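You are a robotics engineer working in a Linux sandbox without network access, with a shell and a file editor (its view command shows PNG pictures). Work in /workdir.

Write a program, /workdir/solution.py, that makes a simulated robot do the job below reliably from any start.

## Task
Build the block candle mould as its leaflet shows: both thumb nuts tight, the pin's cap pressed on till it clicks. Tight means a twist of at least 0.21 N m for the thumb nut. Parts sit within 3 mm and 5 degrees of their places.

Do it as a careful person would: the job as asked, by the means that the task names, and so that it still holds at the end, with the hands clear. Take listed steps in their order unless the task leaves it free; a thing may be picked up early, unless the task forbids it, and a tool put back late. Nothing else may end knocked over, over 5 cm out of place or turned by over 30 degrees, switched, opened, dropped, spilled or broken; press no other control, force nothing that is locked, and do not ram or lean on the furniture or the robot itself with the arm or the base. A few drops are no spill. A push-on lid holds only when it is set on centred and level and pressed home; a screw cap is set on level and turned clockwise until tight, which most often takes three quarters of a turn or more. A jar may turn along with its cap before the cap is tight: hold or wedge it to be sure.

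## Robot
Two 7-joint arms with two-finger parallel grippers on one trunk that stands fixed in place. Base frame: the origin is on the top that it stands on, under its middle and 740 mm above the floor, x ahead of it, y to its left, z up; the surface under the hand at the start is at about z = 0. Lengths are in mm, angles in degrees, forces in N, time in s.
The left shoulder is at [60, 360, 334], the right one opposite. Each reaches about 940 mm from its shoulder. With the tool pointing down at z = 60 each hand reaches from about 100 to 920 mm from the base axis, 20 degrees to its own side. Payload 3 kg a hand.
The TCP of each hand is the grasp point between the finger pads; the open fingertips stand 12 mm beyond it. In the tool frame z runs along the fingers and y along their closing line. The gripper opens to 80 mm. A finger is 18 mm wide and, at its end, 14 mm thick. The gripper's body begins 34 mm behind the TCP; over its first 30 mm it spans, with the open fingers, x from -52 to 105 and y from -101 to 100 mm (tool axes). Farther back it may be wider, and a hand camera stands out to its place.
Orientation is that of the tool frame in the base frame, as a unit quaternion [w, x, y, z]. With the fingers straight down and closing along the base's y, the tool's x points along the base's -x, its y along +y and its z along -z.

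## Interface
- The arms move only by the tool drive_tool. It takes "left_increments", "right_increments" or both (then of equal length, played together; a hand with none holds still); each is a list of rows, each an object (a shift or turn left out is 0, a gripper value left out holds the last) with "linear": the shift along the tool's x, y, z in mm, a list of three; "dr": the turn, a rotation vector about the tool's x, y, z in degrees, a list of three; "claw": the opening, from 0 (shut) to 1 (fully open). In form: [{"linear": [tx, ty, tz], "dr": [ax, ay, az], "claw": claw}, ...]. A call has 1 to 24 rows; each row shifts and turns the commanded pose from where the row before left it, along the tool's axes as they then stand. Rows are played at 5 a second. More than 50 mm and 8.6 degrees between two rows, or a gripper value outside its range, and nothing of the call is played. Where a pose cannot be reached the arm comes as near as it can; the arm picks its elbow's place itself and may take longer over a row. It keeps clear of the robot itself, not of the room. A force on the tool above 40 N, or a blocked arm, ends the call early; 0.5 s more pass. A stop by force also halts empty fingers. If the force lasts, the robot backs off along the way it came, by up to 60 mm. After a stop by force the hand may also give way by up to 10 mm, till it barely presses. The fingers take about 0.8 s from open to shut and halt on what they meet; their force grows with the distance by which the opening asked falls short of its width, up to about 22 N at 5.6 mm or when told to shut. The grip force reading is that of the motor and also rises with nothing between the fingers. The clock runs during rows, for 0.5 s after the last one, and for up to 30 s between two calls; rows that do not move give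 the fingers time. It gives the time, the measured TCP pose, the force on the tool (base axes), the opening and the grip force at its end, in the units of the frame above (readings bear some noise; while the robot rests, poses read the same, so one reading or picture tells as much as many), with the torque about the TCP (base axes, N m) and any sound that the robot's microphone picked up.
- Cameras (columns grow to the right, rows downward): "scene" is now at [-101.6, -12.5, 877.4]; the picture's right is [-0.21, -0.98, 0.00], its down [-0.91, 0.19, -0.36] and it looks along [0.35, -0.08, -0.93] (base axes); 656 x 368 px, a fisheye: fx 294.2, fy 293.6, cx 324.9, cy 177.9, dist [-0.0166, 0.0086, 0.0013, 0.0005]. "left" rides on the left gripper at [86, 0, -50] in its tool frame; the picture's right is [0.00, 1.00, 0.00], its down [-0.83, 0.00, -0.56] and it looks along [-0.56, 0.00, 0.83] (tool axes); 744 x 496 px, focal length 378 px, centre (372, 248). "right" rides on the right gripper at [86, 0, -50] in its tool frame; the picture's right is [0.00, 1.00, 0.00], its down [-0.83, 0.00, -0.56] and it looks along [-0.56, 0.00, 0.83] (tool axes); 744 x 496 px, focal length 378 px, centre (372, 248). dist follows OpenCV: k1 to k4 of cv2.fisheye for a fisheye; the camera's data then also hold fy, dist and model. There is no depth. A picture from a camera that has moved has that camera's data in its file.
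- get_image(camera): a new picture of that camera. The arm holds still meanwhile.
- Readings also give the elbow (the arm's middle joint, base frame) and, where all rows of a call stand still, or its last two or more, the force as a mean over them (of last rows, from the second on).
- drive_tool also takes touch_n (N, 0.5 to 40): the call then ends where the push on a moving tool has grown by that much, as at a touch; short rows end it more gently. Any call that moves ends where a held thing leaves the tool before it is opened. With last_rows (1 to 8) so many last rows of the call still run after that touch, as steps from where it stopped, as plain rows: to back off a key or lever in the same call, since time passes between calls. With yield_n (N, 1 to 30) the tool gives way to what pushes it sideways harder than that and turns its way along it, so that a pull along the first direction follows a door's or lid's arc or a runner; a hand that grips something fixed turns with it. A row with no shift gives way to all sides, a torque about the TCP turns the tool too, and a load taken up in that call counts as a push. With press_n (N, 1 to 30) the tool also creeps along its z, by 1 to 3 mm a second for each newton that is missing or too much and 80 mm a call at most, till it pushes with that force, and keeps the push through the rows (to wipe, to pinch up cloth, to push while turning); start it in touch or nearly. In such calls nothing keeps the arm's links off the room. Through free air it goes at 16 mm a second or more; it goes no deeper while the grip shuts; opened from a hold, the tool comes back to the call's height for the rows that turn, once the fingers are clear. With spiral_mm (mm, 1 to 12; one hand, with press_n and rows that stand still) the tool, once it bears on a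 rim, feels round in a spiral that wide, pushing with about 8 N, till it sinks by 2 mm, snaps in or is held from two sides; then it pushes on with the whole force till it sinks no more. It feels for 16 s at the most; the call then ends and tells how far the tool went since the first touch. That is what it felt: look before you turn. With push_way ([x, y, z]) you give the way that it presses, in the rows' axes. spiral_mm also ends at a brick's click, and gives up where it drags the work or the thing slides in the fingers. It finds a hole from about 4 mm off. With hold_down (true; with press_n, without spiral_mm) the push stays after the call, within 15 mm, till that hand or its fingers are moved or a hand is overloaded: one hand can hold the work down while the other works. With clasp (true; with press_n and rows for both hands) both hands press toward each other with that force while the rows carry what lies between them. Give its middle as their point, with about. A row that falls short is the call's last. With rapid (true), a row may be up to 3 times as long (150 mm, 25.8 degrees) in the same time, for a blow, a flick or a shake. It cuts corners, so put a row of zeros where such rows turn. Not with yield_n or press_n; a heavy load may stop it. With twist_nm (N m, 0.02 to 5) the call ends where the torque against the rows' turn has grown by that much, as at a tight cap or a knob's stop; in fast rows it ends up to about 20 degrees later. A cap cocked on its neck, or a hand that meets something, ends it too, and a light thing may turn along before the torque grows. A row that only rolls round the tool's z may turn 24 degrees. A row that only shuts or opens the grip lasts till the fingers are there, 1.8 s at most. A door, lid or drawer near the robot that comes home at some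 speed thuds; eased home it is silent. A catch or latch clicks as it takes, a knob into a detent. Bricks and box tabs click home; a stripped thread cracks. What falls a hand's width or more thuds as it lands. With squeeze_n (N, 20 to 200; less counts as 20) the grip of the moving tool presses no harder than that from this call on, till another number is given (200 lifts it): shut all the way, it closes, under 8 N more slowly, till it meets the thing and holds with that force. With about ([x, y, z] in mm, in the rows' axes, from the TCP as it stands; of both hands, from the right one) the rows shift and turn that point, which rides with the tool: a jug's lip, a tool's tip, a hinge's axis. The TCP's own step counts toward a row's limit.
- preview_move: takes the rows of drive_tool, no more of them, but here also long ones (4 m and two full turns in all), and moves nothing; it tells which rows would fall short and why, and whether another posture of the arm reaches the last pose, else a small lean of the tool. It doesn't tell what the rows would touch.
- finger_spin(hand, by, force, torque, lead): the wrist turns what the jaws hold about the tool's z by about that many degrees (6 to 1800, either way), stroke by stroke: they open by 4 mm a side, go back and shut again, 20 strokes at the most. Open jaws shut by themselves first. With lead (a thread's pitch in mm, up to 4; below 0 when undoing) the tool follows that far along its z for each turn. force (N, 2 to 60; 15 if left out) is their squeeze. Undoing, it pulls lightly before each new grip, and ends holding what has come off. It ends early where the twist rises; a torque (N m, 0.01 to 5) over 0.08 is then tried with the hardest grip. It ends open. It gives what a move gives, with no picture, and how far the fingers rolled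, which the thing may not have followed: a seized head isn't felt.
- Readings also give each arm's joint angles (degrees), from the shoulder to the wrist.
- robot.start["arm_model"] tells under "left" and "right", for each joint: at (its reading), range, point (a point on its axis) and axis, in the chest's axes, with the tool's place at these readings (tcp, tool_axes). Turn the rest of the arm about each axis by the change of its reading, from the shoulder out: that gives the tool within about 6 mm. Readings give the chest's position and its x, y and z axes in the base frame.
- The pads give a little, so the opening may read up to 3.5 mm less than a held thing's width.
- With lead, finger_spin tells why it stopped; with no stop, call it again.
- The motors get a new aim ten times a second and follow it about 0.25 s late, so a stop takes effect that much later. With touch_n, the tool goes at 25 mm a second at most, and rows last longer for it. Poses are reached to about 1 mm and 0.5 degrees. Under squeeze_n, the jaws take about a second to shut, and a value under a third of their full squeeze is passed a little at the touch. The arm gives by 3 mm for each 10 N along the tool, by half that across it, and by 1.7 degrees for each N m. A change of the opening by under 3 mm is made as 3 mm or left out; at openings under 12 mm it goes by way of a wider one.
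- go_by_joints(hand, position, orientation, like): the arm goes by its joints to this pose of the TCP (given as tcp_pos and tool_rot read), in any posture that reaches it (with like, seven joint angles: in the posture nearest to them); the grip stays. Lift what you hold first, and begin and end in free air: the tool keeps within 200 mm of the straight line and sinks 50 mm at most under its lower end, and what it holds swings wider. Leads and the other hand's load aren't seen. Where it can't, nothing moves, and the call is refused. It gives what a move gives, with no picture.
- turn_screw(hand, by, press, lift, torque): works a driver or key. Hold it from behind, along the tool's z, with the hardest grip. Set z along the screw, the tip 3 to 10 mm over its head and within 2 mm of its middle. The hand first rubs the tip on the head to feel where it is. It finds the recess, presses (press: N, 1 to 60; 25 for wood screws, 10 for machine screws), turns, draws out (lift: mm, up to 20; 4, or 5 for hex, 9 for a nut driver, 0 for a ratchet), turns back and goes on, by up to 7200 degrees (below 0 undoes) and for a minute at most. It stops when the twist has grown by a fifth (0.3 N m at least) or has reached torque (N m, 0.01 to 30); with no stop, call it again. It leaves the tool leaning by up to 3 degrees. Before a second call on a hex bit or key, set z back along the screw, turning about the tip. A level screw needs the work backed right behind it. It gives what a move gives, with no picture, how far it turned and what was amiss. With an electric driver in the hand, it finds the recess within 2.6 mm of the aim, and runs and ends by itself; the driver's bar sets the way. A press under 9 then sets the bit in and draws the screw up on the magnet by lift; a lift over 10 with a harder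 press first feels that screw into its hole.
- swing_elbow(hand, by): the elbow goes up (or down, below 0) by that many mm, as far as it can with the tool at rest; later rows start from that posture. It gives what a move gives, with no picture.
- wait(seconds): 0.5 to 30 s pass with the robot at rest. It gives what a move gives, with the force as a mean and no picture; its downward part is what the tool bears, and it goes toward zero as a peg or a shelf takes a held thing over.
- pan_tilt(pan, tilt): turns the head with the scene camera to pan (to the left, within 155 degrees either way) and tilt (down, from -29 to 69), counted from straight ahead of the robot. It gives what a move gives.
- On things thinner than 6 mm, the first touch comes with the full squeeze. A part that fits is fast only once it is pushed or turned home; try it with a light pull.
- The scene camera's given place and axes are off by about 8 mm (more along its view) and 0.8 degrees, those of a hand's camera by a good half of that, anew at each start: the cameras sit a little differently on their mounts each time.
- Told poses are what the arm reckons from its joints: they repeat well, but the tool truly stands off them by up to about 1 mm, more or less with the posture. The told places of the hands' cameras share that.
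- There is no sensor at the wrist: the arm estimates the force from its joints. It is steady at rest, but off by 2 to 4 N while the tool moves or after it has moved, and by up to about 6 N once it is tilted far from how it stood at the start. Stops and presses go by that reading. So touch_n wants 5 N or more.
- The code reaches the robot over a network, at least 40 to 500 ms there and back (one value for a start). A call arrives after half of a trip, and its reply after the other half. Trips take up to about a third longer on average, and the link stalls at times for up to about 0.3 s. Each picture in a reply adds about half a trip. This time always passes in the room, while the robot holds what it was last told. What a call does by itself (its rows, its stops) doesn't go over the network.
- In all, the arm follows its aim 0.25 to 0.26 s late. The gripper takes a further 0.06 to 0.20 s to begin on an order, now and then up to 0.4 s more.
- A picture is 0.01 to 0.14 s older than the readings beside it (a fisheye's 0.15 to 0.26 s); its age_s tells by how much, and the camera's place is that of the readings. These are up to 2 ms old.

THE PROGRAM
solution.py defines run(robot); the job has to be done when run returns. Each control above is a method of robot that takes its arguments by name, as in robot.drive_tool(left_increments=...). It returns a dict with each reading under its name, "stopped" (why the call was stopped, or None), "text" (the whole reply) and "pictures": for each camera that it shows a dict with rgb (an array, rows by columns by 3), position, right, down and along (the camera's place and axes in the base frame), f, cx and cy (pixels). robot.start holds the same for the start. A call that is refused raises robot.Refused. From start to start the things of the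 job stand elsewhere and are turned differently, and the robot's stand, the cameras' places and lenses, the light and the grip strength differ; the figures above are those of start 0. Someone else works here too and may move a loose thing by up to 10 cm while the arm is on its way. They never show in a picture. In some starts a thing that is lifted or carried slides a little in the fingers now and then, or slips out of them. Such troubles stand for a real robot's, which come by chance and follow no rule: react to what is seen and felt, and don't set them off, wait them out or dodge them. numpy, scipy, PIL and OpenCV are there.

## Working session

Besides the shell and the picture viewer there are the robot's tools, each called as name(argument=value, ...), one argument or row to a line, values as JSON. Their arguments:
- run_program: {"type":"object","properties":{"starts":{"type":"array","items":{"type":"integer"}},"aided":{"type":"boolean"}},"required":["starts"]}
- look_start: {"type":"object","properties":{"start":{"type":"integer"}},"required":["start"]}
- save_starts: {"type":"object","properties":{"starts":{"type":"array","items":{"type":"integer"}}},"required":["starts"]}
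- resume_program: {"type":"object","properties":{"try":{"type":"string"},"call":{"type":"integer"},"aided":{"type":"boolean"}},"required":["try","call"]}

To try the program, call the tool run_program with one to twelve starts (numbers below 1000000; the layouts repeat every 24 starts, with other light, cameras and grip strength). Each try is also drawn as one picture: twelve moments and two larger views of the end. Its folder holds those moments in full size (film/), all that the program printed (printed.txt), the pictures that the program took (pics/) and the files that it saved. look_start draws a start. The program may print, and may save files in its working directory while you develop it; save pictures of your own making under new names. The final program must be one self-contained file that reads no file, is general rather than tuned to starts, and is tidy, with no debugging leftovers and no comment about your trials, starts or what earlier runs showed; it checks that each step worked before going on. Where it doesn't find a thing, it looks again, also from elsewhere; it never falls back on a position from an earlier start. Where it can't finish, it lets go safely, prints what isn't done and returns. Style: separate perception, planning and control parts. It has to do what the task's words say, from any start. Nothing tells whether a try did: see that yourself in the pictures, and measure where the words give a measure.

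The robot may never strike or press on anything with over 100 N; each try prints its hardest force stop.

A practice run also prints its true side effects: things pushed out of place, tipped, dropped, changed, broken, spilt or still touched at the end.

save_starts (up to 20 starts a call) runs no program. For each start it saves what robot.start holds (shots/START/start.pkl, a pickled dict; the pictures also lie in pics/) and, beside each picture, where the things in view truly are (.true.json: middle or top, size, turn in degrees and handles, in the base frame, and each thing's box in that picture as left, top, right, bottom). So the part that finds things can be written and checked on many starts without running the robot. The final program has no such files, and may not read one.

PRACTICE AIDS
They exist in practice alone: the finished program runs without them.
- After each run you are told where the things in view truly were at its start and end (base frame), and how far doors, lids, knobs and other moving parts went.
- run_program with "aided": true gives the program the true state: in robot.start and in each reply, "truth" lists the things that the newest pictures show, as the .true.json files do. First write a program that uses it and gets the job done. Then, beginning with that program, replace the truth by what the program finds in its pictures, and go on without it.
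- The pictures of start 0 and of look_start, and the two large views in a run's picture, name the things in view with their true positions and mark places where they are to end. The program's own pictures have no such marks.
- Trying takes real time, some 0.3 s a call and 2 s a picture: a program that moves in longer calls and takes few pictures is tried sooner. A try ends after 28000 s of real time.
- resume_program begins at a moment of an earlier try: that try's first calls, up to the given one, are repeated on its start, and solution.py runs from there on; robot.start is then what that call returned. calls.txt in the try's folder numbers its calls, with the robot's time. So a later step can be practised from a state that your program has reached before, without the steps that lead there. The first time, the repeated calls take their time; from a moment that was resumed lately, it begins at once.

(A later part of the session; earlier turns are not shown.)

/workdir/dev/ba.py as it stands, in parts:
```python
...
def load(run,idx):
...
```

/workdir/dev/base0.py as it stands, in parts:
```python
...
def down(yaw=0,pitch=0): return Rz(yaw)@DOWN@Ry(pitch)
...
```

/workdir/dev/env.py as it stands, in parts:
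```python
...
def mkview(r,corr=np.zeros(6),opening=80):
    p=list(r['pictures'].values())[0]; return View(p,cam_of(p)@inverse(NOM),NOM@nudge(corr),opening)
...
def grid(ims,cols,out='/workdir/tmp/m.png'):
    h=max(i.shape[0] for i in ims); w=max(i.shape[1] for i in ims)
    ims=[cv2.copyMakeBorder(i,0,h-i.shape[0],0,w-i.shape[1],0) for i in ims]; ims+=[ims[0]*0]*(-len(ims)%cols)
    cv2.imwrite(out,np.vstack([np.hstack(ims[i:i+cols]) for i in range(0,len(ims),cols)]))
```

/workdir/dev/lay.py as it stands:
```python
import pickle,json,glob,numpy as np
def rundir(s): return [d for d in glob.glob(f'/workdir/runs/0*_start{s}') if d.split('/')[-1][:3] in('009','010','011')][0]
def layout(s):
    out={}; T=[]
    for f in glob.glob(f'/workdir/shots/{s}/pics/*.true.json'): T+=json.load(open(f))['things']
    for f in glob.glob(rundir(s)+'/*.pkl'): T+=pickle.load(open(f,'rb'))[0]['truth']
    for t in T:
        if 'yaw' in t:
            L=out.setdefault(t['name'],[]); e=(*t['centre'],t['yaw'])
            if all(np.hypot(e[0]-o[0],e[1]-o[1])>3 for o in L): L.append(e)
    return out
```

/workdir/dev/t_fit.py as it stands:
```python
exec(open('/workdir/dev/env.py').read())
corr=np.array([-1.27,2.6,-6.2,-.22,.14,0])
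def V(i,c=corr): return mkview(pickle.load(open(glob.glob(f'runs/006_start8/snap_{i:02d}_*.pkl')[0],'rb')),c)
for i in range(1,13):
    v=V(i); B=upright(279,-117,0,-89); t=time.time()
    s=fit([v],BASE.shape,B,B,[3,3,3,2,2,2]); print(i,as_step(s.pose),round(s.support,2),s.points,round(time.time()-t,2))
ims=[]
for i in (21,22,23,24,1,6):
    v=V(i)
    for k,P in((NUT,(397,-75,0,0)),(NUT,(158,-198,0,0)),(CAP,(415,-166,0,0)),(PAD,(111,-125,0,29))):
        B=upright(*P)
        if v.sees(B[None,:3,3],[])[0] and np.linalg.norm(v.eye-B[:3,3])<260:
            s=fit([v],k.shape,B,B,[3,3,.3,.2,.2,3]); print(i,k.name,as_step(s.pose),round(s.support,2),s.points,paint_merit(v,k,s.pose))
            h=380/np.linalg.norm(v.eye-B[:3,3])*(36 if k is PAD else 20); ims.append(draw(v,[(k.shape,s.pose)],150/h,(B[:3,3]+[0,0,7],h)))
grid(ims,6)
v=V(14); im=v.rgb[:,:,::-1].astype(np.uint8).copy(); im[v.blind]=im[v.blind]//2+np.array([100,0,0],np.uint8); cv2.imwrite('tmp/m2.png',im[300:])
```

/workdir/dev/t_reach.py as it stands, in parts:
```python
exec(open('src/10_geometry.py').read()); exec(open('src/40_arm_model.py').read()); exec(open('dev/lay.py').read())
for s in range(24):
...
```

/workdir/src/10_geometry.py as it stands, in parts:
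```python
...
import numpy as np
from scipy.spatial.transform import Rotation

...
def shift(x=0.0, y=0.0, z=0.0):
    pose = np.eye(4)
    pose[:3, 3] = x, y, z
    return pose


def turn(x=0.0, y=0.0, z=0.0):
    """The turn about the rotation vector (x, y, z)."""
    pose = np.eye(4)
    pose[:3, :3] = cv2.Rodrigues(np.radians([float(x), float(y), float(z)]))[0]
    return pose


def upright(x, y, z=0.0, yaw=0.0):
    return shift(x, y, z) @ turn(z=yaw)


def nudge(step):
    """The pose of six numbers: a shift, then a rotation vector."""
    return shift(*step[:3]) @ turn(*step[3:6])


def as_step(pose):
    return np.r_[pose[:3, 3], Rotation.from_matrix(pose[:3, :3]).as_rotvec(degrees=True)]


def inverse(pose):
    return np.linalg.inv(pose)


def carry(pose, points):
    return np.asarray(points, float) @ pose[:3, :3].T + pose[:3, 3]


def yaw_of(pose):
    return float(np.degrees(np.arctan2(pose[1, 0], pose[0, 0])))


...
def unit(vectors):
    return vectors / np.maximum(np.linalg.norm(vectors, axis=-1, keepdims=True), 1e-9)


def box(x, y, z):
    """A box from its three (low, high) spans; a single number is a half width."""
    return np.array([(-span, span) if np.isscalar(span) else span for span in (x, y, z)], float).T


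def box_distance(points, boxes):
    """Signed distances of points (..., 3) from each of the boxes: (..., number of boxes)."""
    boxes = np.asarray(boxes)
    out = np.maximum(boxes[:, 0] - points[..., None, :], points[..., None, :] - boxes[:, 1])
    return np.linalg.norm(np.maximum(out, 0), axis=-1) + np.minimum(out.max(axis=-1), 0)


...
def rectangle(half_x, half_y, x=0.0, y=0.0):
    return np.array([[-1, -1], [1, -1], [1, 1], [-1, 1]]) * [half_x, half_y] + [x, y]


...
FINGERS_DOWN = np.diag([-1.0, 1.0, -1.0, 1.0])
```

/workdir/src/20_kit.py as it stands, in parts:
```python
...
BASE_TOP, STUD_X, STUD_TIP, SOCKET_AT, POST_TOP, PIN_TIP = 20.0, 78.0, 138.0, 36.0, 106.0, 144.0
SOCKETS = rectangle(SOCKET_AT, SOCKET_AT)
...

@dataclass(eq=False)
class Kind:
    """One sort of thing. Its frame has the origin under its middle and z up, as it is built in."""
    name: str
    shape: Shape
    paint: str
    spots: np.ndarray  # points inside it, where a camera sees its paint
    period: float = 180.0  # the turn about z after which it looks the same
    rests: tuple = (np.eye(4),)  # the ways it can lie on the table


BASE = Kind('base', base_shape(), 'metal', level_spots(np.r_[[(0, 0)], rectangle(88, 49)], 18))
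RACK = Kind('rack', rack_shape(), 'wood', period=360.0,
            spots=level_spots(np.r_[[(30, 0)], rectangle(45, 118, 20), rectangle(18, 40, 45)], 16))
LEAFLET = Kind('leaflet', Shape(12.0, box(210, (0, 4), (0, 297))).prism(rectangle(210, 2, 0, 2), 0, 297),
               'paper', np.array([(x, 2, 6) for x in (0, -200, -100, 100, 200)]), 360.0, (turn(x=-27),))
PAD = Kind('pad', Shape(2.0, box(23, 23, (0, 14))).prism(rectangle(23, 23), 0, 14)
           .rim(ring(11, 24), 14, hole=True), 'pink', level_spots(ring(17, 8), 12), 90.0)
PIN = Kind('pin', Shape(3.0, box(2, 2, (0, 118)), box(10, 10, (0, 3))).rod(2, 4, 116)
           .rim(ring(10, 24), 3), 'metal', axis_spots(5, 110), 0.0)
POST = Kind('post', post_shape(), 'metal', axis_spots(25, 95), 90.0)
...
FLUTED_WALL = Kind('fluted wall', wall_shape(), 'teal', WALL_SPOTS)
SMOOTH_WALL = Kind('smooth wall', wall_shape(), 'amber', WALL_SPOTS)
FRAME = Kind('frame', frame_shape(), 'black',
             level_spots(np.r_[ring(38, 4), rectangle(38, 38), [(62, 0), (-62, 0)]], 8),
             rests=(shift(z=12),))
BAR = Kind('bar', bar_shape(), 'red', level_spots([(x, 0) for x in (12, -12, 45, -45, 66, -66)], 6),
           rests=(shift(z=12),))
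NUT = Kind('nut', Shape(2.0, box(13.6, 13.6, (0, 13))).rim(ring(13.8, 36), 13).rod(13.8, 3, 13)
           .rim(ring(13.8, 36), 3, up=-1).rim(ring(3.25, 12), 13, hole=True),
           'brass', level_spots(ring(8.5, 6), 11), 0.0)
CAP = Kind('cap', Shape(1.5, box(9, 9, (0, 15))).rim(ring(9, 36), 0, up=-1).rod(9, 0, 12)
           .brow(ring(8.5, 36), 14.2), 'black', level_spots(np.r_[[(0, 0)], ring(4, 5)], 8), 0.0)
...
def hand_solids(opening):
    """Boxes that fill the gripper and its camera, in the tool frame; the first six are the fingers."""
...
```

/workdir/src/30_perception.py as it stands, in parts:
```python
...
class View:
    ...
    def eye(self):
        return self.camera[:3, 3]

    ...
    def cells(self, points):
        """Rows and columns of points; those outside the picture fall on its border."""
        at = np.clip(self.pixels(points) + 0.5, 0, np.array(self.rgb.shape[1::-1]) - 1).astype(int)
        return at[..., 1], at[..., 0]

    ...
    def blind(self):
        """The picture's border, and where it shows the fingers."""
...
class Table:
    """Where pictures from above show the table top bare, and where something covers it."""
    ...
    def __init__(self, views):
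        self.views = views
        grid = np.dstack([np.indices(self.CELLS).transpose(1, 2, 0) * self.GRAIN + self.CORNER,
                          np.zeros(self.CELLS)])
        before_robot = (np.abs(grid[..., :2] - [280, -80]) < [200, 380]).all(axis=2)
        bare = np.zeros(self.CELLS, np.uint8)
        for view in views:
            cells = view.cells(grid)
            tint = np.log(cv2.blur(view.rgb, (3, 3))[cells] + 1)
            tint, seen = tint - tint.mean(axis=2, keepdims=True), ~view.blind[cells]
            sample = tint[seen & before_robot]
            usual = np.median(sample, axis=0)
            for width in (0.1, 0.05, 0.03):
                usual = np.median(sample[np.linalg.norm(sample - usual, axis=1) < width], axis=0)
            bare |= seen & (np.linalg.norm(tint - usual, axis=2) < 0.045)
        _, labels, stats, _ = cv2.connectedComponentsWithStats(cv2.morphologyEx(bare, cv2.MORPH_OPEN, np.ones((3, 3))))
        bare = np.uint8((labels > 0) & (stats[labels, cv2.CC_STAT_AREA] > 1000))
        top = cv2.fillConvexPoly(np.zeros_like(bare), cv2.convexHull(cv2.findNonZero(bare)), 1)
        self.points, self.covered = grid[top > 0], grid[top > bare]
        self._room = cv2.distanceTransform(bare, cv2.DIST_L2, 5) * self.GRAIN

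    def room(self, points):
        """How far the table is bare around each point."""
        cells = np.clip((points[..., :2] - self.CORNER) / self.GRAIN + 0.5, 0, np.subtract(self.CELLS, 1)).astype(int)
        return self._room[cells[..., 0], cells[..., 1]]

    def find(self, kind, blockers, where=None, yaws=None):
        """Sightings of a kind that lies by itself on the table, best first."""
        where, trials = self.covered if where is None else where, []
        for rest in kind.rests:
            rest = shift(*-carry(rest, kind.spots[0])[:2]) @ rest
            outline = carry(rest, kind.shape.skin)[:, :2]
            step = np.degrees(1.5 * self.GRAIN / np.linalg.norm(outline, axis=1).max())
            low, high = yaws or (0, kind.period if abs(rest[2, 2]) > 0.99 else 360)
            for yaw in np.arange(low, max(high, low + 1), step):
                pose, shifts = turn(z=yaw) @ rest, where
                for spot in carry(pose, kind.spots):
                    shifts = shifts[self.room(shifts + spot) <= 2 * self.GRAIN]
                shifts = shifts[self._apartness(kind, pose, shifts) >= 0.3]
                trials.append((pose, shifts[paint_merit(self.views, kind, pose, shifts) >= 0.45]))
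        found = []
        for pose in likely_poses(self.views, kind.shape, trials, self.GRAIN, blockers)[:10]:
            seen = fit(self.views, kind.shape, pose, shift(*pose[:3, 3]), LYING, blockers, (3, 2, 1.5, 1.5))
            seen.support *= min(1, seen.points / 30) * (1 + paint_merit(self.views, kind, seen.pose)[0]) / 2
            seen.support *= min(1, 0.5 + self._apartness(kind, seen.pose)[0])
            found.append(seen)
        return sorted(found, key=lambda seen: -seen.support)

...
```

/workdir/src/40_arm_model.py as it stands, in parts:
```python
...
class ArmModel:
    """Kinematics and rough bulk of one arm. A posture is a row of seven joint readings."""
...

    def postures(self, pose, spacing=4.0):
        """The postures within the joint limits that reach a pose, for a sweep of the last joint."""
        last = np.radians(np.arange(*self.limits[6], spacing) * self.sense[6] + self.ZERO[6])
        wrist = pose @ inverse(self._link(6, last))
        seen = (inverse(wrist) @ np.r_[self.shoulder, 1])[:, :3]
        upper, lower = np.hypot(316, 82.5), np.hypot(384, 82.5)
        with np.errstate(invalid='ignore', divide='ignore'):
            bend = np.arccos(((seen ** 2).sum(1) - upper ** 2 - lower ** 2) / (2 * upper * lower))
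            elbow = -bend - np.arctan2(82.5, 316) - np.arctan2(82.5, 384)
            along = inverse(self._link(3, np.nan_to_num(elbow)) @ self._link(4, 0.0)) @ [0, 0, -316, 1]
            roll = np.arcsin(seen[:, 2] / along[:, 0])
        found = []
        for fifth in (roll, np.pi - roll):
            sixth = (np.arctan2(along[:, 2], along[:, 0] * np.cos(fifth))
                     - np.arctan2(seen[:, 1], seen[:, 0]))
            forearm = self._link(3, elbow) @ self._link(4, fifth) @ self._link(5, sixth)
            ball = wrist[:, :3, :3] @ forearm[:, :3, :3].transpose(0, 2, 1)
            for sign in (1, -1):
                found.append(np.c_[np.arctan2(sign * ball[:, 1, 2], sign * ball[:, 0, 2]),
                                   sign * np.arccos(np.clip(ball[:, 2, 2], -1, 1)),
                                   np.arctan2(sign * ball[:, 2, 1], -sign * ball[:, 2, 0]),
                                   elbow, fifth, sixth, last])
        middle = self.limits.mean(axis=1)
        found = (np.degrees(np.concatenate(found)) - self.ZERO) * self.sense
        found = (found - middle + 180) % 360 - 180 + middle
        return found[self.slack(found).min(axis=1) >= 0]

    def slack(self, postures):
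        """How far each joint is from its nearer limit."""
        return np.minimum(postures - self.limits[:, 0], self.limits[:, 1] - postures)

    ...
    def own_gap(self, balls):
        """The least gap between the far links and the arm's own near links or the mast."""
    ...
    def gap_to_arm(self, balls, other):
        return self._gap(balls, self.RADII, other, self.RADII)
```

```bash
cd /workdir; python3 - <<'EOF'
s=open('src/30_perception.py').read()
s=s.replace('''        where, trials = self.covered if where is None else where, []
''','''        grain = self.GRAIN * (2 if np.ptp(kind.shape.corners, axis=0).max() > 150 else 1)
        where, trials = self.covered if where is None else where, []
        where = where[((where[:, :2] - self.CORNER) % grain == 0).all(axis=1)]
''').replace("np.degrees(1.5 * self.GRAIN /","np.degrees(1.5 * grain /").replace("trials, self.GRAIN, blockers)[:10]","trials, grain, blockers)[:8]").replace("LYING, blockers, (3, 2, 1.5, 1.5))","LYING, blockers)")
open('src/30_perception.py','w').write(s)
EOF
python3 dev/t_find.py o2 0 1 2 3 4 5 6 7 8 9 10 11 > tmp/a.txt & python3 dev/t_find.py o1 12 13 14 15 16 17 18 19 20 21 22 23; wait; cat tmp/a.txt
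```

```text
12 leaf 80/48  base 85/51  rack 68/35  fram 88/29  bar 96/64  pad 99/36  nut 92,68/8  cap 91/51  [0.4 2.8 1.3 1.1 0.4 0.8 0.1 0.2]
13 leaf 71/0  base 43/55! rack 0/45! fram 87/27  bar 88/42  pad 97/39  nut 86,94/35  cap 64/65! [0.2 2.1 0.3 0.7 0.3 0.5 0.1 0.2]
14 leaf 50/35  base 91/36  rack 80/48  fram 84/31  bar 100/38  pad 96/30  nut 97,99/17  cap 88/59  [0.2 2.  0.6 0.8 0.2 0.4 0.1 0.2]
15 leaf 77,0/63! base 92/59  rack 85/54  fram 84/29  bar 0/40! pad 92/45  nut 0,0/42! cap 0/67! [0.2 6.  2.1 1.6 0.3 0.8 0.1 0.2]
16 leaf 73/43  base 95/59  rack 76/42  fram 90/31  bar 100/44  pad 87/53  nut 96,95/22  cap 100/63  [0.2 2.4 0.9 0.7 0.3 0.6 0.1 0.2]
17 leaf 89/62  base 89/52  rack 75/15  fram 86/31  bar 99/56  pad 99/37  nut 84,92/17  cap 75/50  [0.2 2.8 0.6 0.5 0.3 0.5 0.1 0.2]
18 leaf 51/64! base 64/59  rack 20/33! fram 68/33  bar 87/51  pad 100/46  nut 97,96/27  cap 100/67  [0.2 2.  0.4 0.6 0.3 0.4 0.1 0.2]
19 leaf 72/59  base 92/46  rack 74/42  fram 89/33  bar 99/56  pad 99/53  nut 88,97/40  cap 98/48  [0.2 1.6 0.6 0.7 0.3 0.5 0.1 0.1]
20 leaf 67,0/56! base 93/55  rack 74/48  fram 89/37  bar 80/39  pad 0/53! nut 90,0/59! cap 0/65! [0.2 4.9 1.4 1.3 0.2 0.8 0.2 0.3]
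21 leaf 57,0/76! base 85/47  rack 84/37  fram 91/32  bar 77/41  pad 80/47  nut 0,23/43! cap 0/75! [ 0.4 11.   1.4  1.4  0.3  0.7  0.1  0.2]
22 leaf 64/70! base 95/54  rack 0/0! fram 88/43  bar 97/55  pad 100/37  nut 97,88/0  cap 100/69  [0.2 1.5 0.1 0.6 0.2 0.5 0.1 0.2]
23 leaf 92/61  base 89/50  rack 0/9! fram 81/37  bar 80/56  pad 94/28  nut 81,85/12  cap 63/61  [0.2 1.4 0.1 0.5 0.2 0.3 0.1 0.1]
 0 leaf 74/53  base 93/64  rack 61/38  fram 89/32  bar 87/53  pad 100/43  nut 94,89/43  cap 100/78  [0.4 6.  1.4 1.2 0.2 0.7 0.1 0.2]
 1 leaf 57/92! base 92/58  rack 86/52  fram 80/37  bar 81/36  pad 99/48  nut 96,95/59  cap 100/69  [0.3 4.  1.2 2.1 0.4 0.8 0.1 0.3]
 2 leaf 74/57  base 88/50  rack 80/32  fram 95/37  bar 93/54  pad 99/38  nut 82,100/43  cap 100/62  [0.2 5.8 1.4 0.9 0.3 0.7 0.1 0.2]
 3 leaf 0/82! base 93/52  rack 66/28  fram 89/27  bar 95/46  pad 84/44  nut 83,88/45  cap 98/55  [0.2 3.2 0.8 1.1 0.3 0.6 0.1 0.1]
 4 leaf 69/70! base 94/55  rack 88/43  fram 77/35  bar 74/56  pad 98/50  nut 67,95/58  cap 54/55! [0.2 5.5 1.8 1.5 0.4 0.9 0.1 0.2]
 5 leaf 55/66! base 94/63  rack 81/64  fram 92/38  bar 98/53  pad 86/36  nut 88,0/40! cap 100/52  [0.3 4.5 1.7 1.9 0.4 1.1 0.2 0.3]
 6 leaf 73/74! base 84/52  rack 54/56! fram 96/29  bar 98/35  pad 100/42  nut 83,94/40  cap 100/81  [0.3 6.  1.3 1.6 0.4 0.9 0.2 0.3]
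 7 leaf 72/41  base 95/62  rack 63/34  fram 79/27  bar 86/47  pad 94/38  nut 96,99/36  cap 90/74  [0.2 4.8 0.7 0.9 0.3 0.6 0.1 0.2]
 8 leaf 0/65! base 91/52  rack 61/32  fram 92/26  bar 95/47  pad 100/32  nut 88,82/40  cap 97/61  [0.3 7.2 1.5 1.4 0.3 0.8 0.2 0.3]
 9 leaf 59/76! base 91/39  rack 77/34  fram 86/29  bar 100/47  pad 91/49  nut 88,97/39  cap 92/65  [0.4 6.8 2.  1.4 0.4 0.9 0.2 0.3]
10 leaf 72,81/54  base 88/43  rack 83/43  fram 82/33  bar 51/32  pad 93/45  nut 99,69/55  cap 65/72! [0.2 6.4 1.4 2.2 0.5 1.2 0.2 0.3]
11 leaf 71/43  base 97/47  rack 79/49  fram 90/33  bar 97/71  pad 98/33  nut 97,93/48  cap 100/54  [0.2 6.3 1.7 1.9 0.4 0.9 0.2 0.2]
```

```bash
cd /workdir; cat > dev/t_tab.py <<'EOF'
exec(open('/workdir/dev/env.py').read())
ims=[]
for n,s in(('o1',15),('o1',20),('o1',21),('o1',13),('o2',5),('o2',4)):
    v=mkview(pickle.load(open(rundir(s)+f'/{n}.pkl','rb'))[0]); T=Table([v])
    im=v.rgb[:,:,::-1].astype(np.uint8).copy(); P=T.points[T.room(T.points)>0]; im[v.cells(P)]=(255,0,0); im[v.cells(T.covered)]=(0,0,255)
    ims.append(cv2.resize(im[::-1,::-1],None,fx=.8,fy=.8,interpolation=cv2.INTER_AREA))
grid(ims,3)
EOF
python3 dev/t_tab.py
```

```text
(no output)
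```

View /workdir/tmp/m.png

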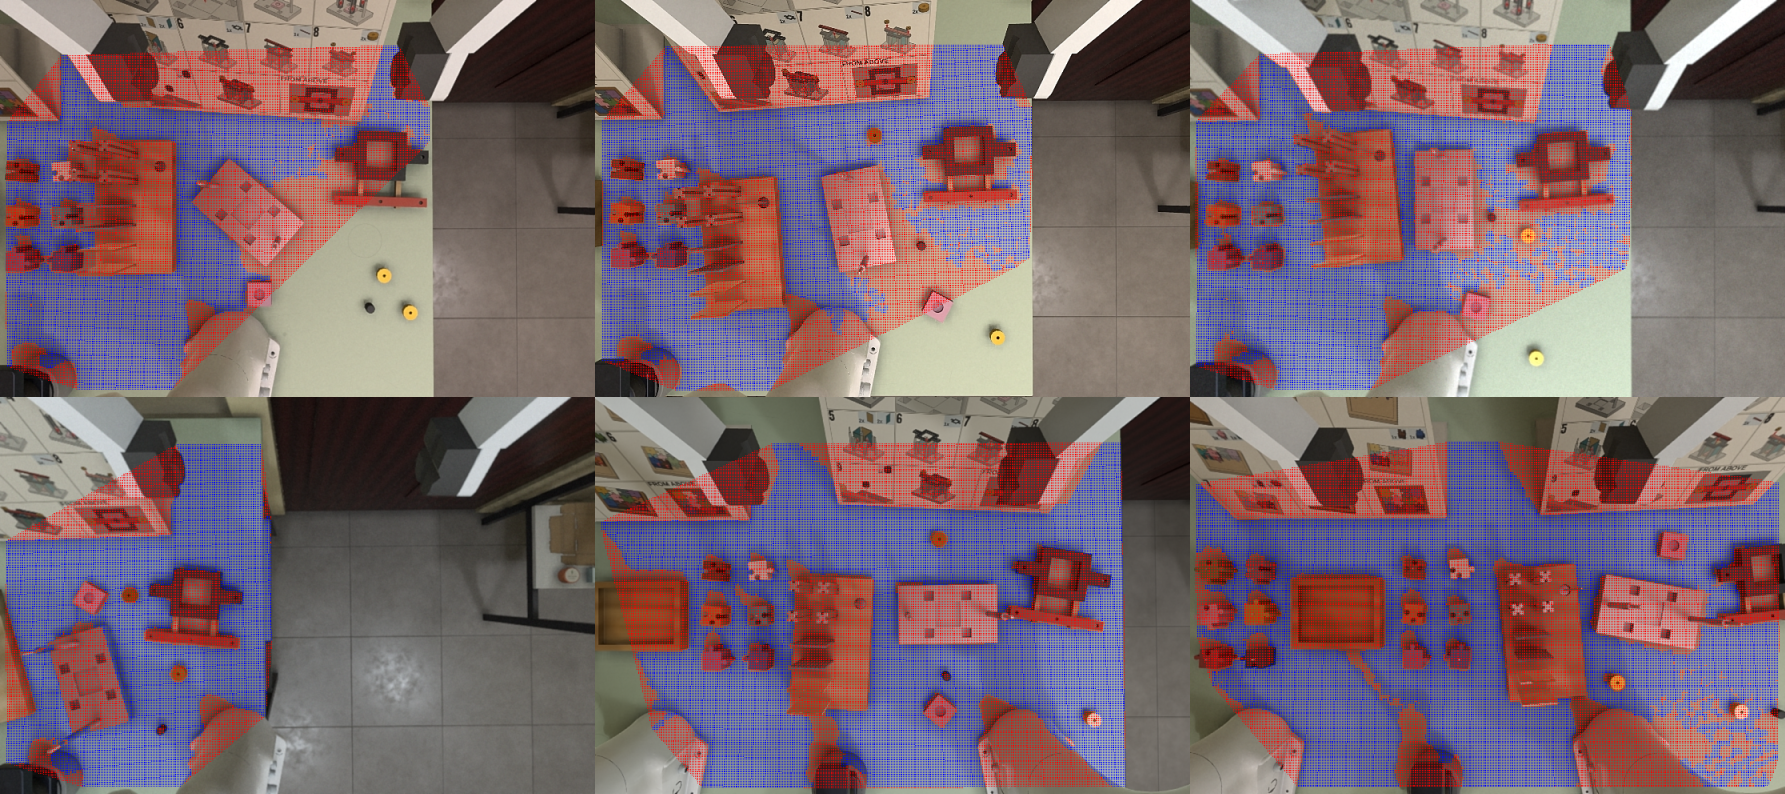

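```bash
cd /workdir; python3 - <<'EOF'
s=open('src/30_perception.py').read()
a=s.index("            tint = np.log(cv2.blur"); b=s.index("        _, labels, stats")
s=s[:a]+'''            tint = np.log(cv2.blur(view.rgb, (3, 3))[cells] + 1) @ [[-0.5, 0.5], [1, 0], [-0.5, -0.5]]
            seen = ~view.blind[cells]
            sample = tint[seen & before_robot]
            green, warm = np.median(sample[sample[:, 0] > np.percentile(sample[:, 0], 45)], axis=0)
            bare |= seen & (np.abs(tint - [1.3 * green, warm]) < [0.78 * green, 0.07]).all(axis=2)
'''+s[b:]
open('src/30_perception.py','w').write(s)
EOF
python3 dev/t_tab.py; cp tmp/m.png tmp/m2.png; python3 dev/t_find.py o2 0 4 5 6 10 13 18 22 > tmp/a.txt & python3 dev/t_find.py o1 1 4 10 12 15 20 21; wait; cat tmp/a.txt
```

```text
 1 leaf 82/72  base 91/61  rack 85/33  fram 91/49  bar 95/44  pad 99/52  nut 94,82/42  cap 100/69  [0.4 4.2 1.  1.5 0.4 1.2 0.2 0.3]
 4 leaf 77/74  base 96/62  rack 84/34  fram 91/30  bar 97/48  pad 100/39  nut 94,94/48  cap 100/64  [0.2 3.4 1.2 1.  0.3 0.6 0.1 0.2]
10 leaf 53,0/65! base 94/44  rack 87/36  fram 84/23  bar 74/32  pad 92/37  nut 90,96/37  cap 100/73  [0.2 3.6 0.8 0.8 0.3 0.8 0.1 0.2]
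12 leaf 80/37  base 85/48  rack 68/36  fram 86/29  bar 96/64  pad 99/34  nut 92,68/30  cap 91/71  [0.2 2.1 0.8 0.9 0.3 0.5 0.1 0.1]
15 leaf 89,0/64! base 92/61  rack 85/54  fram 89/29  bar 100/40  pad 99/45  nut 94,99/24  cap 100/71  [0.2 3.  2.1 1.1 0.2 0.6 0.1 0.2]
20 leaf 67,0/42! base 93/56  rack 74/54  fram 89/34  bar 98/48  pad 91/53  nut 90,97/54  cap 100/70  [0.2 2.9 1.  1.1 0.2 0.6 0.1 0.2]
21 leaf 56,0/72! base 85/58  rack 84/44  fram 91/32  bar 94/37  pad 99/47  nut 68,98/43  cap 100/75  [0.2 2.9 0.9 1.3 0.2 0.6 0.1 0.2]
 0 leaf 80/57  base 93/68  rack 65/44  fram 89/32  bar 87/51  pad 100/43  nut 94,89/43  cap 100/61  [0.4 3.6 1.4 1.6 0.4 1.  0.2 0.3]
 4 leaf 74/70  base 94/55  rack 88/43  fram 77/35  bar 74/52  pad 98/50  nut 67,95/45  cap 72/67  [0.2 4.4 1.6 1.7 0.5 1.  0.2 0.3]
 5 leaf 55/69! base 94/63  rack 81/64  fram 92/38  bar 98/65  pad 86/33  nut 88,0/42! cap 100/52  [0.3 2.9 1.2 1.9 0.4 1.1 0.2 0.3]
 6 leaf 73/74! base 84/52  rack 67/56  fram 96/28  bar 98/48  pad 100/42  nut 83,94/40  cap 100/62  [0.2 4.1 0.7 1.  0.3 0.7 0.1 0.2]
10 leaf 77,81/54  base 88/53  rack 84/50  fram 82/31  bar 63/32  pad 93/37  nut 99,69/55  cap 80/77  [0.2 2.5 0.7 1.5 0.5 1.1 0.2 0.3]
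13 leaf 74/22  base 97/44  rack 82/23  fram 91/24  bar 97/36  pad 100/45  nut 93,89/43  cap 74/59  [0.2 6.1 0.8 1.3 0.3 0.8 0.1 0.2]
18 leaf 86/76  base 72/61  rack 55/42  fram 90/26  bar 98/36  pad 100/41  nut 100,99/46  cap 100/73  [0.1 3.2 0.8 0.9 0.2 0.5 0.1 0.2]
22 leaf 76/43  base 90/63  rack 82/50  fram 85/28  bar 96/53  pad 88/38  nut 96,84/40  cap 100/80  [0.2 3.3 1.1 1.4 0.3 0.7 0.1 0.2]
```

View /workdir/tmp/m2.png

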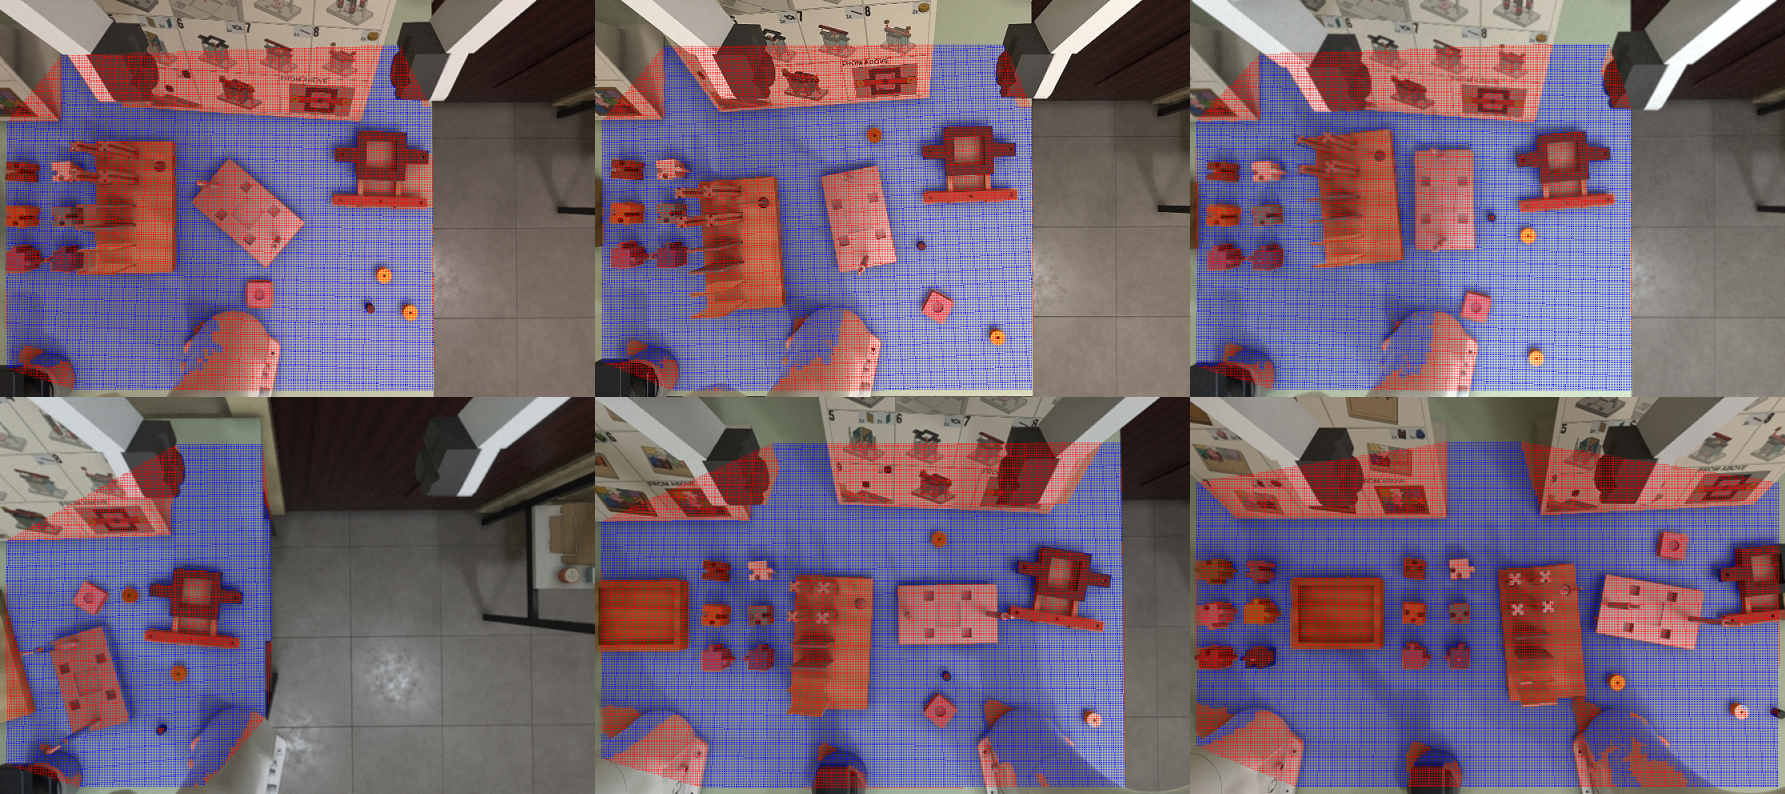

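```bash
cd /workdir
python3 - <<'EOF'
s=open('src/20_kit.py').read()
s=s.replace('''@dataclass(eq=False)
class Kind:''','''@dataclass(eq=False)
class Hold:
    """A way to hold a part: the tool's pose in the part's frame, and the width between the fingers."""
    pose: np.ndarray
    width: float
    cost: float = 0.0


def holds(width, floor, places, yaws, pitches=(0, 12, -12, 25, -25, 38, -38, 50)):
    """Holds whose fingertips reach down to a floor, at places (x, y) of the part turned by yaws."""
    found = []
    for (rank, (x, y)), yaw, pitch in itertools.product(enumerate(places), yaws, pitches):
        lean = np.radians(abs(pitch))
        at = turn(z=yaw) @ shift(x, y, floor + 12 * np.cos(lean) + 9 * np.sin(lean))
        found.append(Hold(at @ FINGERS_DOWN @ turn(y=pitch), width, abs(pitch) / 12 + 0.3 * rank))
    return found


@dataclass(eq=False)
class Kind:''')
s=s.replace('''    rests: tuple = (np.eye(4),)  # the ways it can lie on the table
''','''    rests: tuple = (np.eye(4),)  # the ways it can lie on the table
    holds: list = field(default_factory=list)

    @property
    def twins(self):
        """The turns that leave it looking the same."""
        return [turn(z=yaw) for yaw in np.arange(0, 360, self.period or 22.5)]
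''')
s=s.replace('''

@dataclass(eq=False)
class Thing:''','''
HALVES, QUARTERS, ALL_ROUND = (0, 180), (0, 90, 180, 270), np.arange(0, 360, 22.5)
PAD.holds = holds(46, 4.5, [(0, 0), (-15, 0), (15, 0)], QUARTERS)
PIN.holds = holds(4, 98, [(0, 0)], ALL_ROUND)
POST.holds = holds(18, 77, [(0, 0)], QUARTERS)
FLUTED_WALL.holds = SMOOTH_WALL.holds = holds(4, 67, [(0, 0), (-12, 0), (12, 0)], HALVES)
FRAME.holds = holds(18, 1, [(17, 38), (17, -38), (-17, 38), (-17, -38)], HALVES) + holds(
    26, 1, [(60, 0), (-60, 0)], HALVES)
BAR.holds = holds(18, 1, [(-14, 0), (14, 0), (-45, 0), (45, 0)], HALVES)
NUT.holds = holds(27.5, 2.5, [(0, 0)], ALL_ROUND)
CAP.holds = holds(18, 2, [(0, 0)], ALL_ROUND)


@dataclass(eq=False)
class Seat:
    """Where a part belongs on another, and through what depth it is guided on its way down."""
    kind: Kind
    place: np.ndarray
    depth: float
    on: object = None
    drops: tuple = (0,)  # the heights above its place at which it may be let go

    @property
    def pose(self):
        return self.place if self.on is None else self.on.pose @ self.place


def leaflet_steps(base):
    """The seats of the leaflet's steps 2 to 9, in their order."""
    walls = [Seat(kind, turn(z=yaw) @ shift(0, SOCKET_AT, BASE_TOP), 86, base, (0, 8, 14, 20))
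             for kind, yaw in ((FLUTED_WALL, 90), (FLUTED_WALL, 270), (SMOOTH_WALL, 0), (SMOOTH_WALL, 180))]
    return [Seat(PAD, shift(z=17), 3, base), Seat(PIN, shift(z=26), 5, base),
            *(Seat(POST, shift(x, y, 6), 14, base) for x, y in SOCKETS), *walls,
            Seat(FRAME, shift(z=POST_TOP), 32, base), Seat(BAR, shift(z=116), 28, base),
            *(Seat(NUT, shift(x, 0, 124), 14, base) for x in (-STUD_X, STUD_X)),
            Seat(CAP, shift(z=133), 11, base)]


def rack_slots(rack):
    """The rack's slots; either kind of wall may stand in those of the walls."""
    return [Seat(PIN, shift(50.4, 78.5, 5), 13, rack),
            *(Seat(POST, shift(x, y, 5), 13, rack) for x, y in rectangle(25, 25, -26.5, 78.5)),
            *(Seat(kind, shift(-26.5, 3.5 - 38 * k, 5), 13, rack)
              for k in range(4) for kind in (FLUTED_WALL, SMOOTH_WALL))]


@dataclass(eq=False)
class Thing:''')
open('src/20_kit.py','w').write(s)

s=open('src/40_arm_model.py').read()
s=s.replace("    def postures(self, pose, spacing=4.0):","    def postures(self, pose, spacing=2.5):")
s=s.replace('''    def slack(self, postures):''','''    def jacobians(self, postures):
        """The tool's poses, and how they move with each joint: mm per radian, and radians times 200."""
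        frames = np.stack(self.frames(postures)[1:], axis=1)
        axes = frames[..., :3, 2] * self.sense[:, None]
        moves = np.cross(axes, frames[:, -1:, :3, 3] - frames[..., :3, 3])
        return frames[:, -1], np.concatenate([moves, 200 * axes], axis=2).transpose(0, 2, 1)

    def follow(self, postures, pose):
        """The postures that reach a close pose with the least motion; not a number where none does."""
        for _ in range(3):
            now, jacobians = self.jacobians(np.nan_to_num(postures))
            twist = np.cross(now[:, :3, :3], pose[:3, :3], axis=1).sum(axis=2) / 2
            error = np.c_[pose[:3, 3] - now[:, :3, 3], 200 * twist]
            across = jacobians.transpose(0, 2, 1)
            change = across @ np.linalg.solve(jacobians @ across + np.eye(6), error[..., None])
            postures = postures + np.degrees(change[..., 0])
        return np.where(np.abs(error).max(axis=1, keepdims=True) < 1, postures, np.nan)

    def slack(self, postures):''')
open('src/40_arm_model.py','w').write(s)
EOF
cat > src/50_planner.py <<'EOF'


class Scene:
    """What the program knows of the things on the table."""

    def __init__(self):
        self.things, self.table = [], None

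    def all_of(self, kind):
        return [thing for thing in self.things if thing.kind is kind]

    def blockers(self, *without):
        return [(thing.pose, thing.kind.shape.solids) for thing in self.things if thing not in without]

    def cloud(self, *without):
        return np.concatenate([np.zeros((0, 3))] + [carry(thing.pose, thing.kind.shape.skin)
                                                    for thing in self.things if thing not in without])


@dataclass(eq=False)
class Route:
    """A way between a gate high over the table and a pose for work, listed from the top down."""
    poses: list
    posture: np.ndarray  # at the gate
    cost: float


@dataclass(eq=False)
class Move:
    """How one arm takes a part to a seat."""
    side: str
    thing: Thing
    hold: Hold
    fetch: Route
    seat: Seat
    twin: np.ndarray
    drop: float
    bring: Route
    cost: float


GATE_HEIGHT = 330.0
ROOM = box((-400, 720), (-1000, 560), (12, 1400))  # the arms stay within this
PARKED = {'left': upright(300, 370, 540) @ FINGERS_DOWN, 'right': upright(250, -590, 540, -45) @ FINGERS_DOWN}


def gap_to_solids(cloud, pose, solids):
    """The least distance from a cloud to each of some boxes at a pose."""
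    local = carry(inverse(pose), cloud)
    near = ((local > solids[:, 0].min(axis=0) - 30) & (local < solids[:, 1].max(axis=0) + 30)).all(axis=1)
    return box_distance(local[near], solids).min(axis=0, initial=30)


def hand_is_clear(cloud, pose, opening):
    solids = hand_solids(opening)
    lowest = pose[2, 3] + np.minimum(solids[:, 0] * pose[2, :3], solids[:, 1] * pose[2, :3]).sum(axis=1)
    needed = np.where(np.arange(len(solids)) < 6, 0.8, 4.0)
    return (lowest >= needed).all() and (gap_to_solids(cloud, pose, solids) >= needed).all()


def opening_for(hold, taking):
    return min(80.0, max(hold.width + (16 if taking else 8), 13))


class Planner:
    """Chooses the arm, the hold and the arm's postures for each move of a part."""

    def __init__(self, scene, models):
        self.scene, self.models = scene, models
        self.refused = set()
        self.parked = {}
        for side, model in models.items():
            postures = model.postures(PARKED[side])
            self.parked[side] = postures[np.abs(postures[:, [0, 2, 4]] - [yaw_of(PARKED[side] @ FINGERS_DOWN), 0, 0]).sum(axis=1).argmin()]

    @staticmethod
    def key(side, pose):
        return side, tuple(np.round(pose[:3, 3] / 2)), tuple(np.round(pose[:3, :3].ravel() * 20))

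    def strain(self, side, postures, cloud):
        """How awkward each posture is; infinite where the arm is at a limit or too near anything."""
        model, other = self.models[side], next(name for name in self.models if name != side)
        strain = np.full(len(postures), np.inf)
        with np.errstate(invalid='ignore'):
            usable = model.slack(postures).min(axis=1) >= 1.5
        if not usable.any():
            return strain
        postures = postures[usable]
        balls = model.balls(postures)
        links = (model.LINK_OF >= 3) & (model.LINK_OF <= 6)
        centres, radii = balls[:, links], model.RADII[links]
        things = (-box_distance(centres, [ROOM])[..., 0] - radii).min(axis=1)
        if len(cloud):
            things = np.minimum(things, (cKDTree(cloud).query(centres, distance_upper_bound=120)[0] - radii).min(axis=1))
        margins = np.c_[model.slack(postures) / 15, (model.own_gap(balls) - 26) / 40,
                        (model.gap_to_arm(balls, self.models[other].balls(self.parked[other])) - 26) / 40,
                        things / 25, (np.linalg.svd(model.jacobians(postures)[1], compute_uv=False)[:, -1] - 15) / 50]
        swing = np.abs(postures[:, [2, 4]]).sum(axis=1) / 300
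        strain[usable] = np.where(margins.min(axis=1) > 0, 4 * (np.clip(1 - margins, 0, 1) ** 2).sum(axis=1) + swing, np.inf)
        return strain

    def stance(self, side, pose, cloud):
        """The easiest posture for a pose and its strain, or None."""
        postures = self.models[side].postures(pose)
        strain = self.strain(side, postures, cloud[::4])
        return (postures[strain.argmin()], strain.min()) if np.isfinite(strain).any() else None

    def route(self, side, work, rise, opening, cloud, load=None):
        """The easiest route to a pose whose last stretch runs straight down, or None.

        The load is the pose of a held part in the tool's frame and its boxes.
        """
        model = self.models[side]
        if self.key(side, work) in self.refused or not hand_is_clear(cloud, work, opening):
            return None
        starts = model.postures(work)
        strain = self.strain(side, starts, cloud[::4])
        starts, strain = starts[np.isfinite(strain)], strain[np.isfinite(strain)]
        if not len(starts):
            return None
        some = np.argsort(strain)[np.unique((np.linspace(0, 1, 20) ** 2 * (len(starts) - 1)).astype(int))]
        outward, best = unit(np.r_[work[:2, 3] - model.shoulder[:2], 0]), None
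        for bow in (0, 45, 90, -45, -90):
            if best is not None and best.cost < strain.min() + 1:
                break
            above = shift(*bow * outward) @ shift(z=rise + 40) @ work
            corners = [work, shift(z=rise) @ work, above, shift(z=max(GATE_HEIGHT - above[2, 3], 1)) @ above]
            way = [pose for start, end in zip(corners, corners[1:]) for pose in between(start, end, 22)]
            chain = [starts[some]]
            for pose in way:
                chain.append(model.follow(chain[-1], pose))
            checked = np.array(chain[:0:-2])
            worst = self.strain(side, checked.reshape(-1, 7), cloud[::4]).reshape(len(checked), -1).max(axis=0)
            costs = strain[some] + 0.3 * worst + abs(bow) / 150
            if costs.min() < (np.inf if best is None else best.cost) and all(
                    hand_is_clear(cloud, pose, opening) and (
                        load is None or pose[2, 3] < work[2, 3] + rise + 1
                        or gap_to_solids(cloud, pose @ load[0], load[1]).min() > 3) for pose in way):
                best = Route(corners[::-1], chain[-1][costs.argmin()], costs.min())
        return best

    def direct(self, thing, seats, sides, holds=None, held=False):
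        """The easiest move of a part to one of the seats in one hold, or None.

        Sides gives the cost of using each arm. Where the part is held already, it isn't fetched.
        """
        cloud, routes, best = self.scene.cloud(thing), {}, None

        def route(side, work, rise, opening, load):
            key = self.key(side, work), opening
            if key not in routes:
                routes[key] = self.route(side, work, rise, opening, cloud, load)
            return routes[key]

        options = itertools.product(sides, holds or thing.kind.holds)
        for side, hold in sorted(options, key=lambda option: sides[option[0]] + option[1].cost):
            if best is not None and best.cost < sides[side] + hold.cost + 0.8:
                break
            load = inverse(hold.pose), thing.kind.shape.solids
            fetch = Route([], None, 0.0) if held else route(side, thing.pose @ hold.pose, 20, opening_for(hold, True), load)
            for seat, twin in itertools.product(seats if fetch else (), thing.kind.twins):
                for drop in seat.drops:
                    work = shift(z=drop) @ seat.pose @ twin @ hold.pose
                    bring = route(side, work, seat.depth - drop + 22, opening_for(hold, False), load)
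                    if bring:
                        cost = sides[side] + hold.cost + 0.5 * fetch.cost + bring.cost + drop / 25
                        if best is None or cost < best.cost:
                            best = Move(side, thing, hold, fetch, seat, twin, drop, bring, cost)
                        break
        return best
EOF
python3 - <<'EOF'
s=open('/workdir/src/10_geometry.py').read()
s=s.replace("from scipy.spatial.transform","from scipy.spatial import cKDTree\nfrom scipy.spatial.transform")
s=s.replace('''def carry(''','''def between(start, end, length, angle=8.0):
    """Poses in equal steps on the straight way from one pose to another, without the first."""
    step = as_step(inverse(start) @ end)
    count = int(np.ceil(max(np.linalg.norm(step[:3]) / length, np.linalg.norm(step[3:]) / angle, 1e-6)))
    return [start @ nudge(step * (k + 1) / count) for k in range(count)]


def carry(''')
open('/workdir/src/10_geometry.py','w').write(s)
EOF
cat > dev/world.py <<'EOF'
exec(open('/workdir/dev/env.py').read())
LL=pickle.load(open('/workdir/dev/layouts.pkl','rb'))
def world(s):
    L=LL[s]; S=Scene(); st=pickle.load(open(f'/workdir/shots/{s}/start.pkl','rb'))
    M={h:ArmModel(st['arm_model'][h],np.array(st['chest position'])) for h in('left','right')}
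    for n,k in {'mould base':BASE,'top frame':FRAME,'centring bar':BAR,'mould pad':PAD,'thumb nut':NUT,'pin cap':CAP}.items():
        for e in L[n]: S.things.append(Thing(k,upright(*e[:2],0,e[3])@k.rests[0]))
    for e in L['mould leaflet']+L.get('puzzle leaflet',[(L['mould leaflet'][0][0],L['mould leaflet'][0][1]+560,0,-90)]): S.things.append(Thing(LEAFLET,upright(*e[:2],0,e[3])@shift(y=-96)@LEAFLET.rests[0]))
    P=np.array(L['corner post']); rack=Thing(RACK,upright(*P[:,:2].mean(0),0,P[0,3])@shift(26.5,-78.5)); S.things.append(rack)
    for i,sl in enumerate(rack_slots(rack)):
        if i<5 or i in(5,7,10,12): S.things.append(Thing(sl.kind,sl.place,rack))
    return S,Planner(S,M)
def pitch_of(hold): return round(np.degrees(np.arcsin(np.clip(-hold.pose[2,0],-1,1))))
EOF
cat > dev/t_plan.py <<'EOF'
exec(open('/workdir/dev/world.py').read())
for s in map(int,sys.argv[1:]):
    S,P=world(s); base=S.all_of(BASE)[0]; row=f'{s:2d}'; t=time.time(); built=[]
    for seat in leaflet_steps(base):
        th=[x for x in S.all_of(seat.kind) if x not in built][0]
        m=P.direct(th,[seat],{'right':0,'left':0.5},[h for h in seat.kind.holds if h.cost==0] if seat.kind is NUT else None)
        row+=f' {seat.kind.name[:2]}:'+(f'{m.side[0]}{pitch_of(m.hold) or ""}'+(f'd{m.drop}' if m.drop else '')+f'({m.cost:.0f})' if m else 'NONE')
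        th.place,th.on=seat.place,base; built.append(th)
    print(row,round(time.time()-t),flush=True)
EOF
export OMP_NUM_THREADS=1; python3 dev/t_plan.py 0 2 8 > tmp/a.txt & python3 dev/t_plan.py 1 20; wait; cat tmp/a.txt
```

```text
 1 pa:NONE pi:r(1) po:r(4) po:r(1) po:r(1) po:r(1) fl:r12d14(3) fl:r12d14(3) sm:r12d14(4) sm:NONE fr:r(1) ba:r(1) nu:NONE nu:r(1) ca:r12(2) 52
20 pa:NONE pi:r25(3) po:l(1) po:l(2) po:NONE po:r12(2) fl:l-12d14(3) fl:NONE sm:r12d14(5) sm:l12d14(4) fr:r(2) ba:r12(2) nu:r(1) nu:NONE ca:r25(3) 77
 0 pa:NONE pi:l(1) po:l(3) po:l(2) po:l(1) po:l(1) fl:l-12d14(4) fl:l12d14(4) sm:l12d14(3) sm:NONE fr:l(1) ba:l(2) nu:l(1) nu:NONE ca:l(1) 61
 2 pa:NONE pi:r(0) po:r(1) po:r(0) po:r(1) po:r(1) fl:r12d14(2) fl:r12d14(2) sm:r-12d14(3) sm:r-12d14(3) fr:r(0) ba:l(1) nu:l(1) nu:NONE ca:l(1) 32
 8 pa:NONE pi:r(1) po:r(1) po:l(2) po:r(1) po:r(1) fl:r12d14(2) fl:r12d14(3) sm:r-12d14(4) sm:r12d14(4) fr:r(1) ba:l(2) nu:NONE nu:l(2) ca:r(1) 35
```

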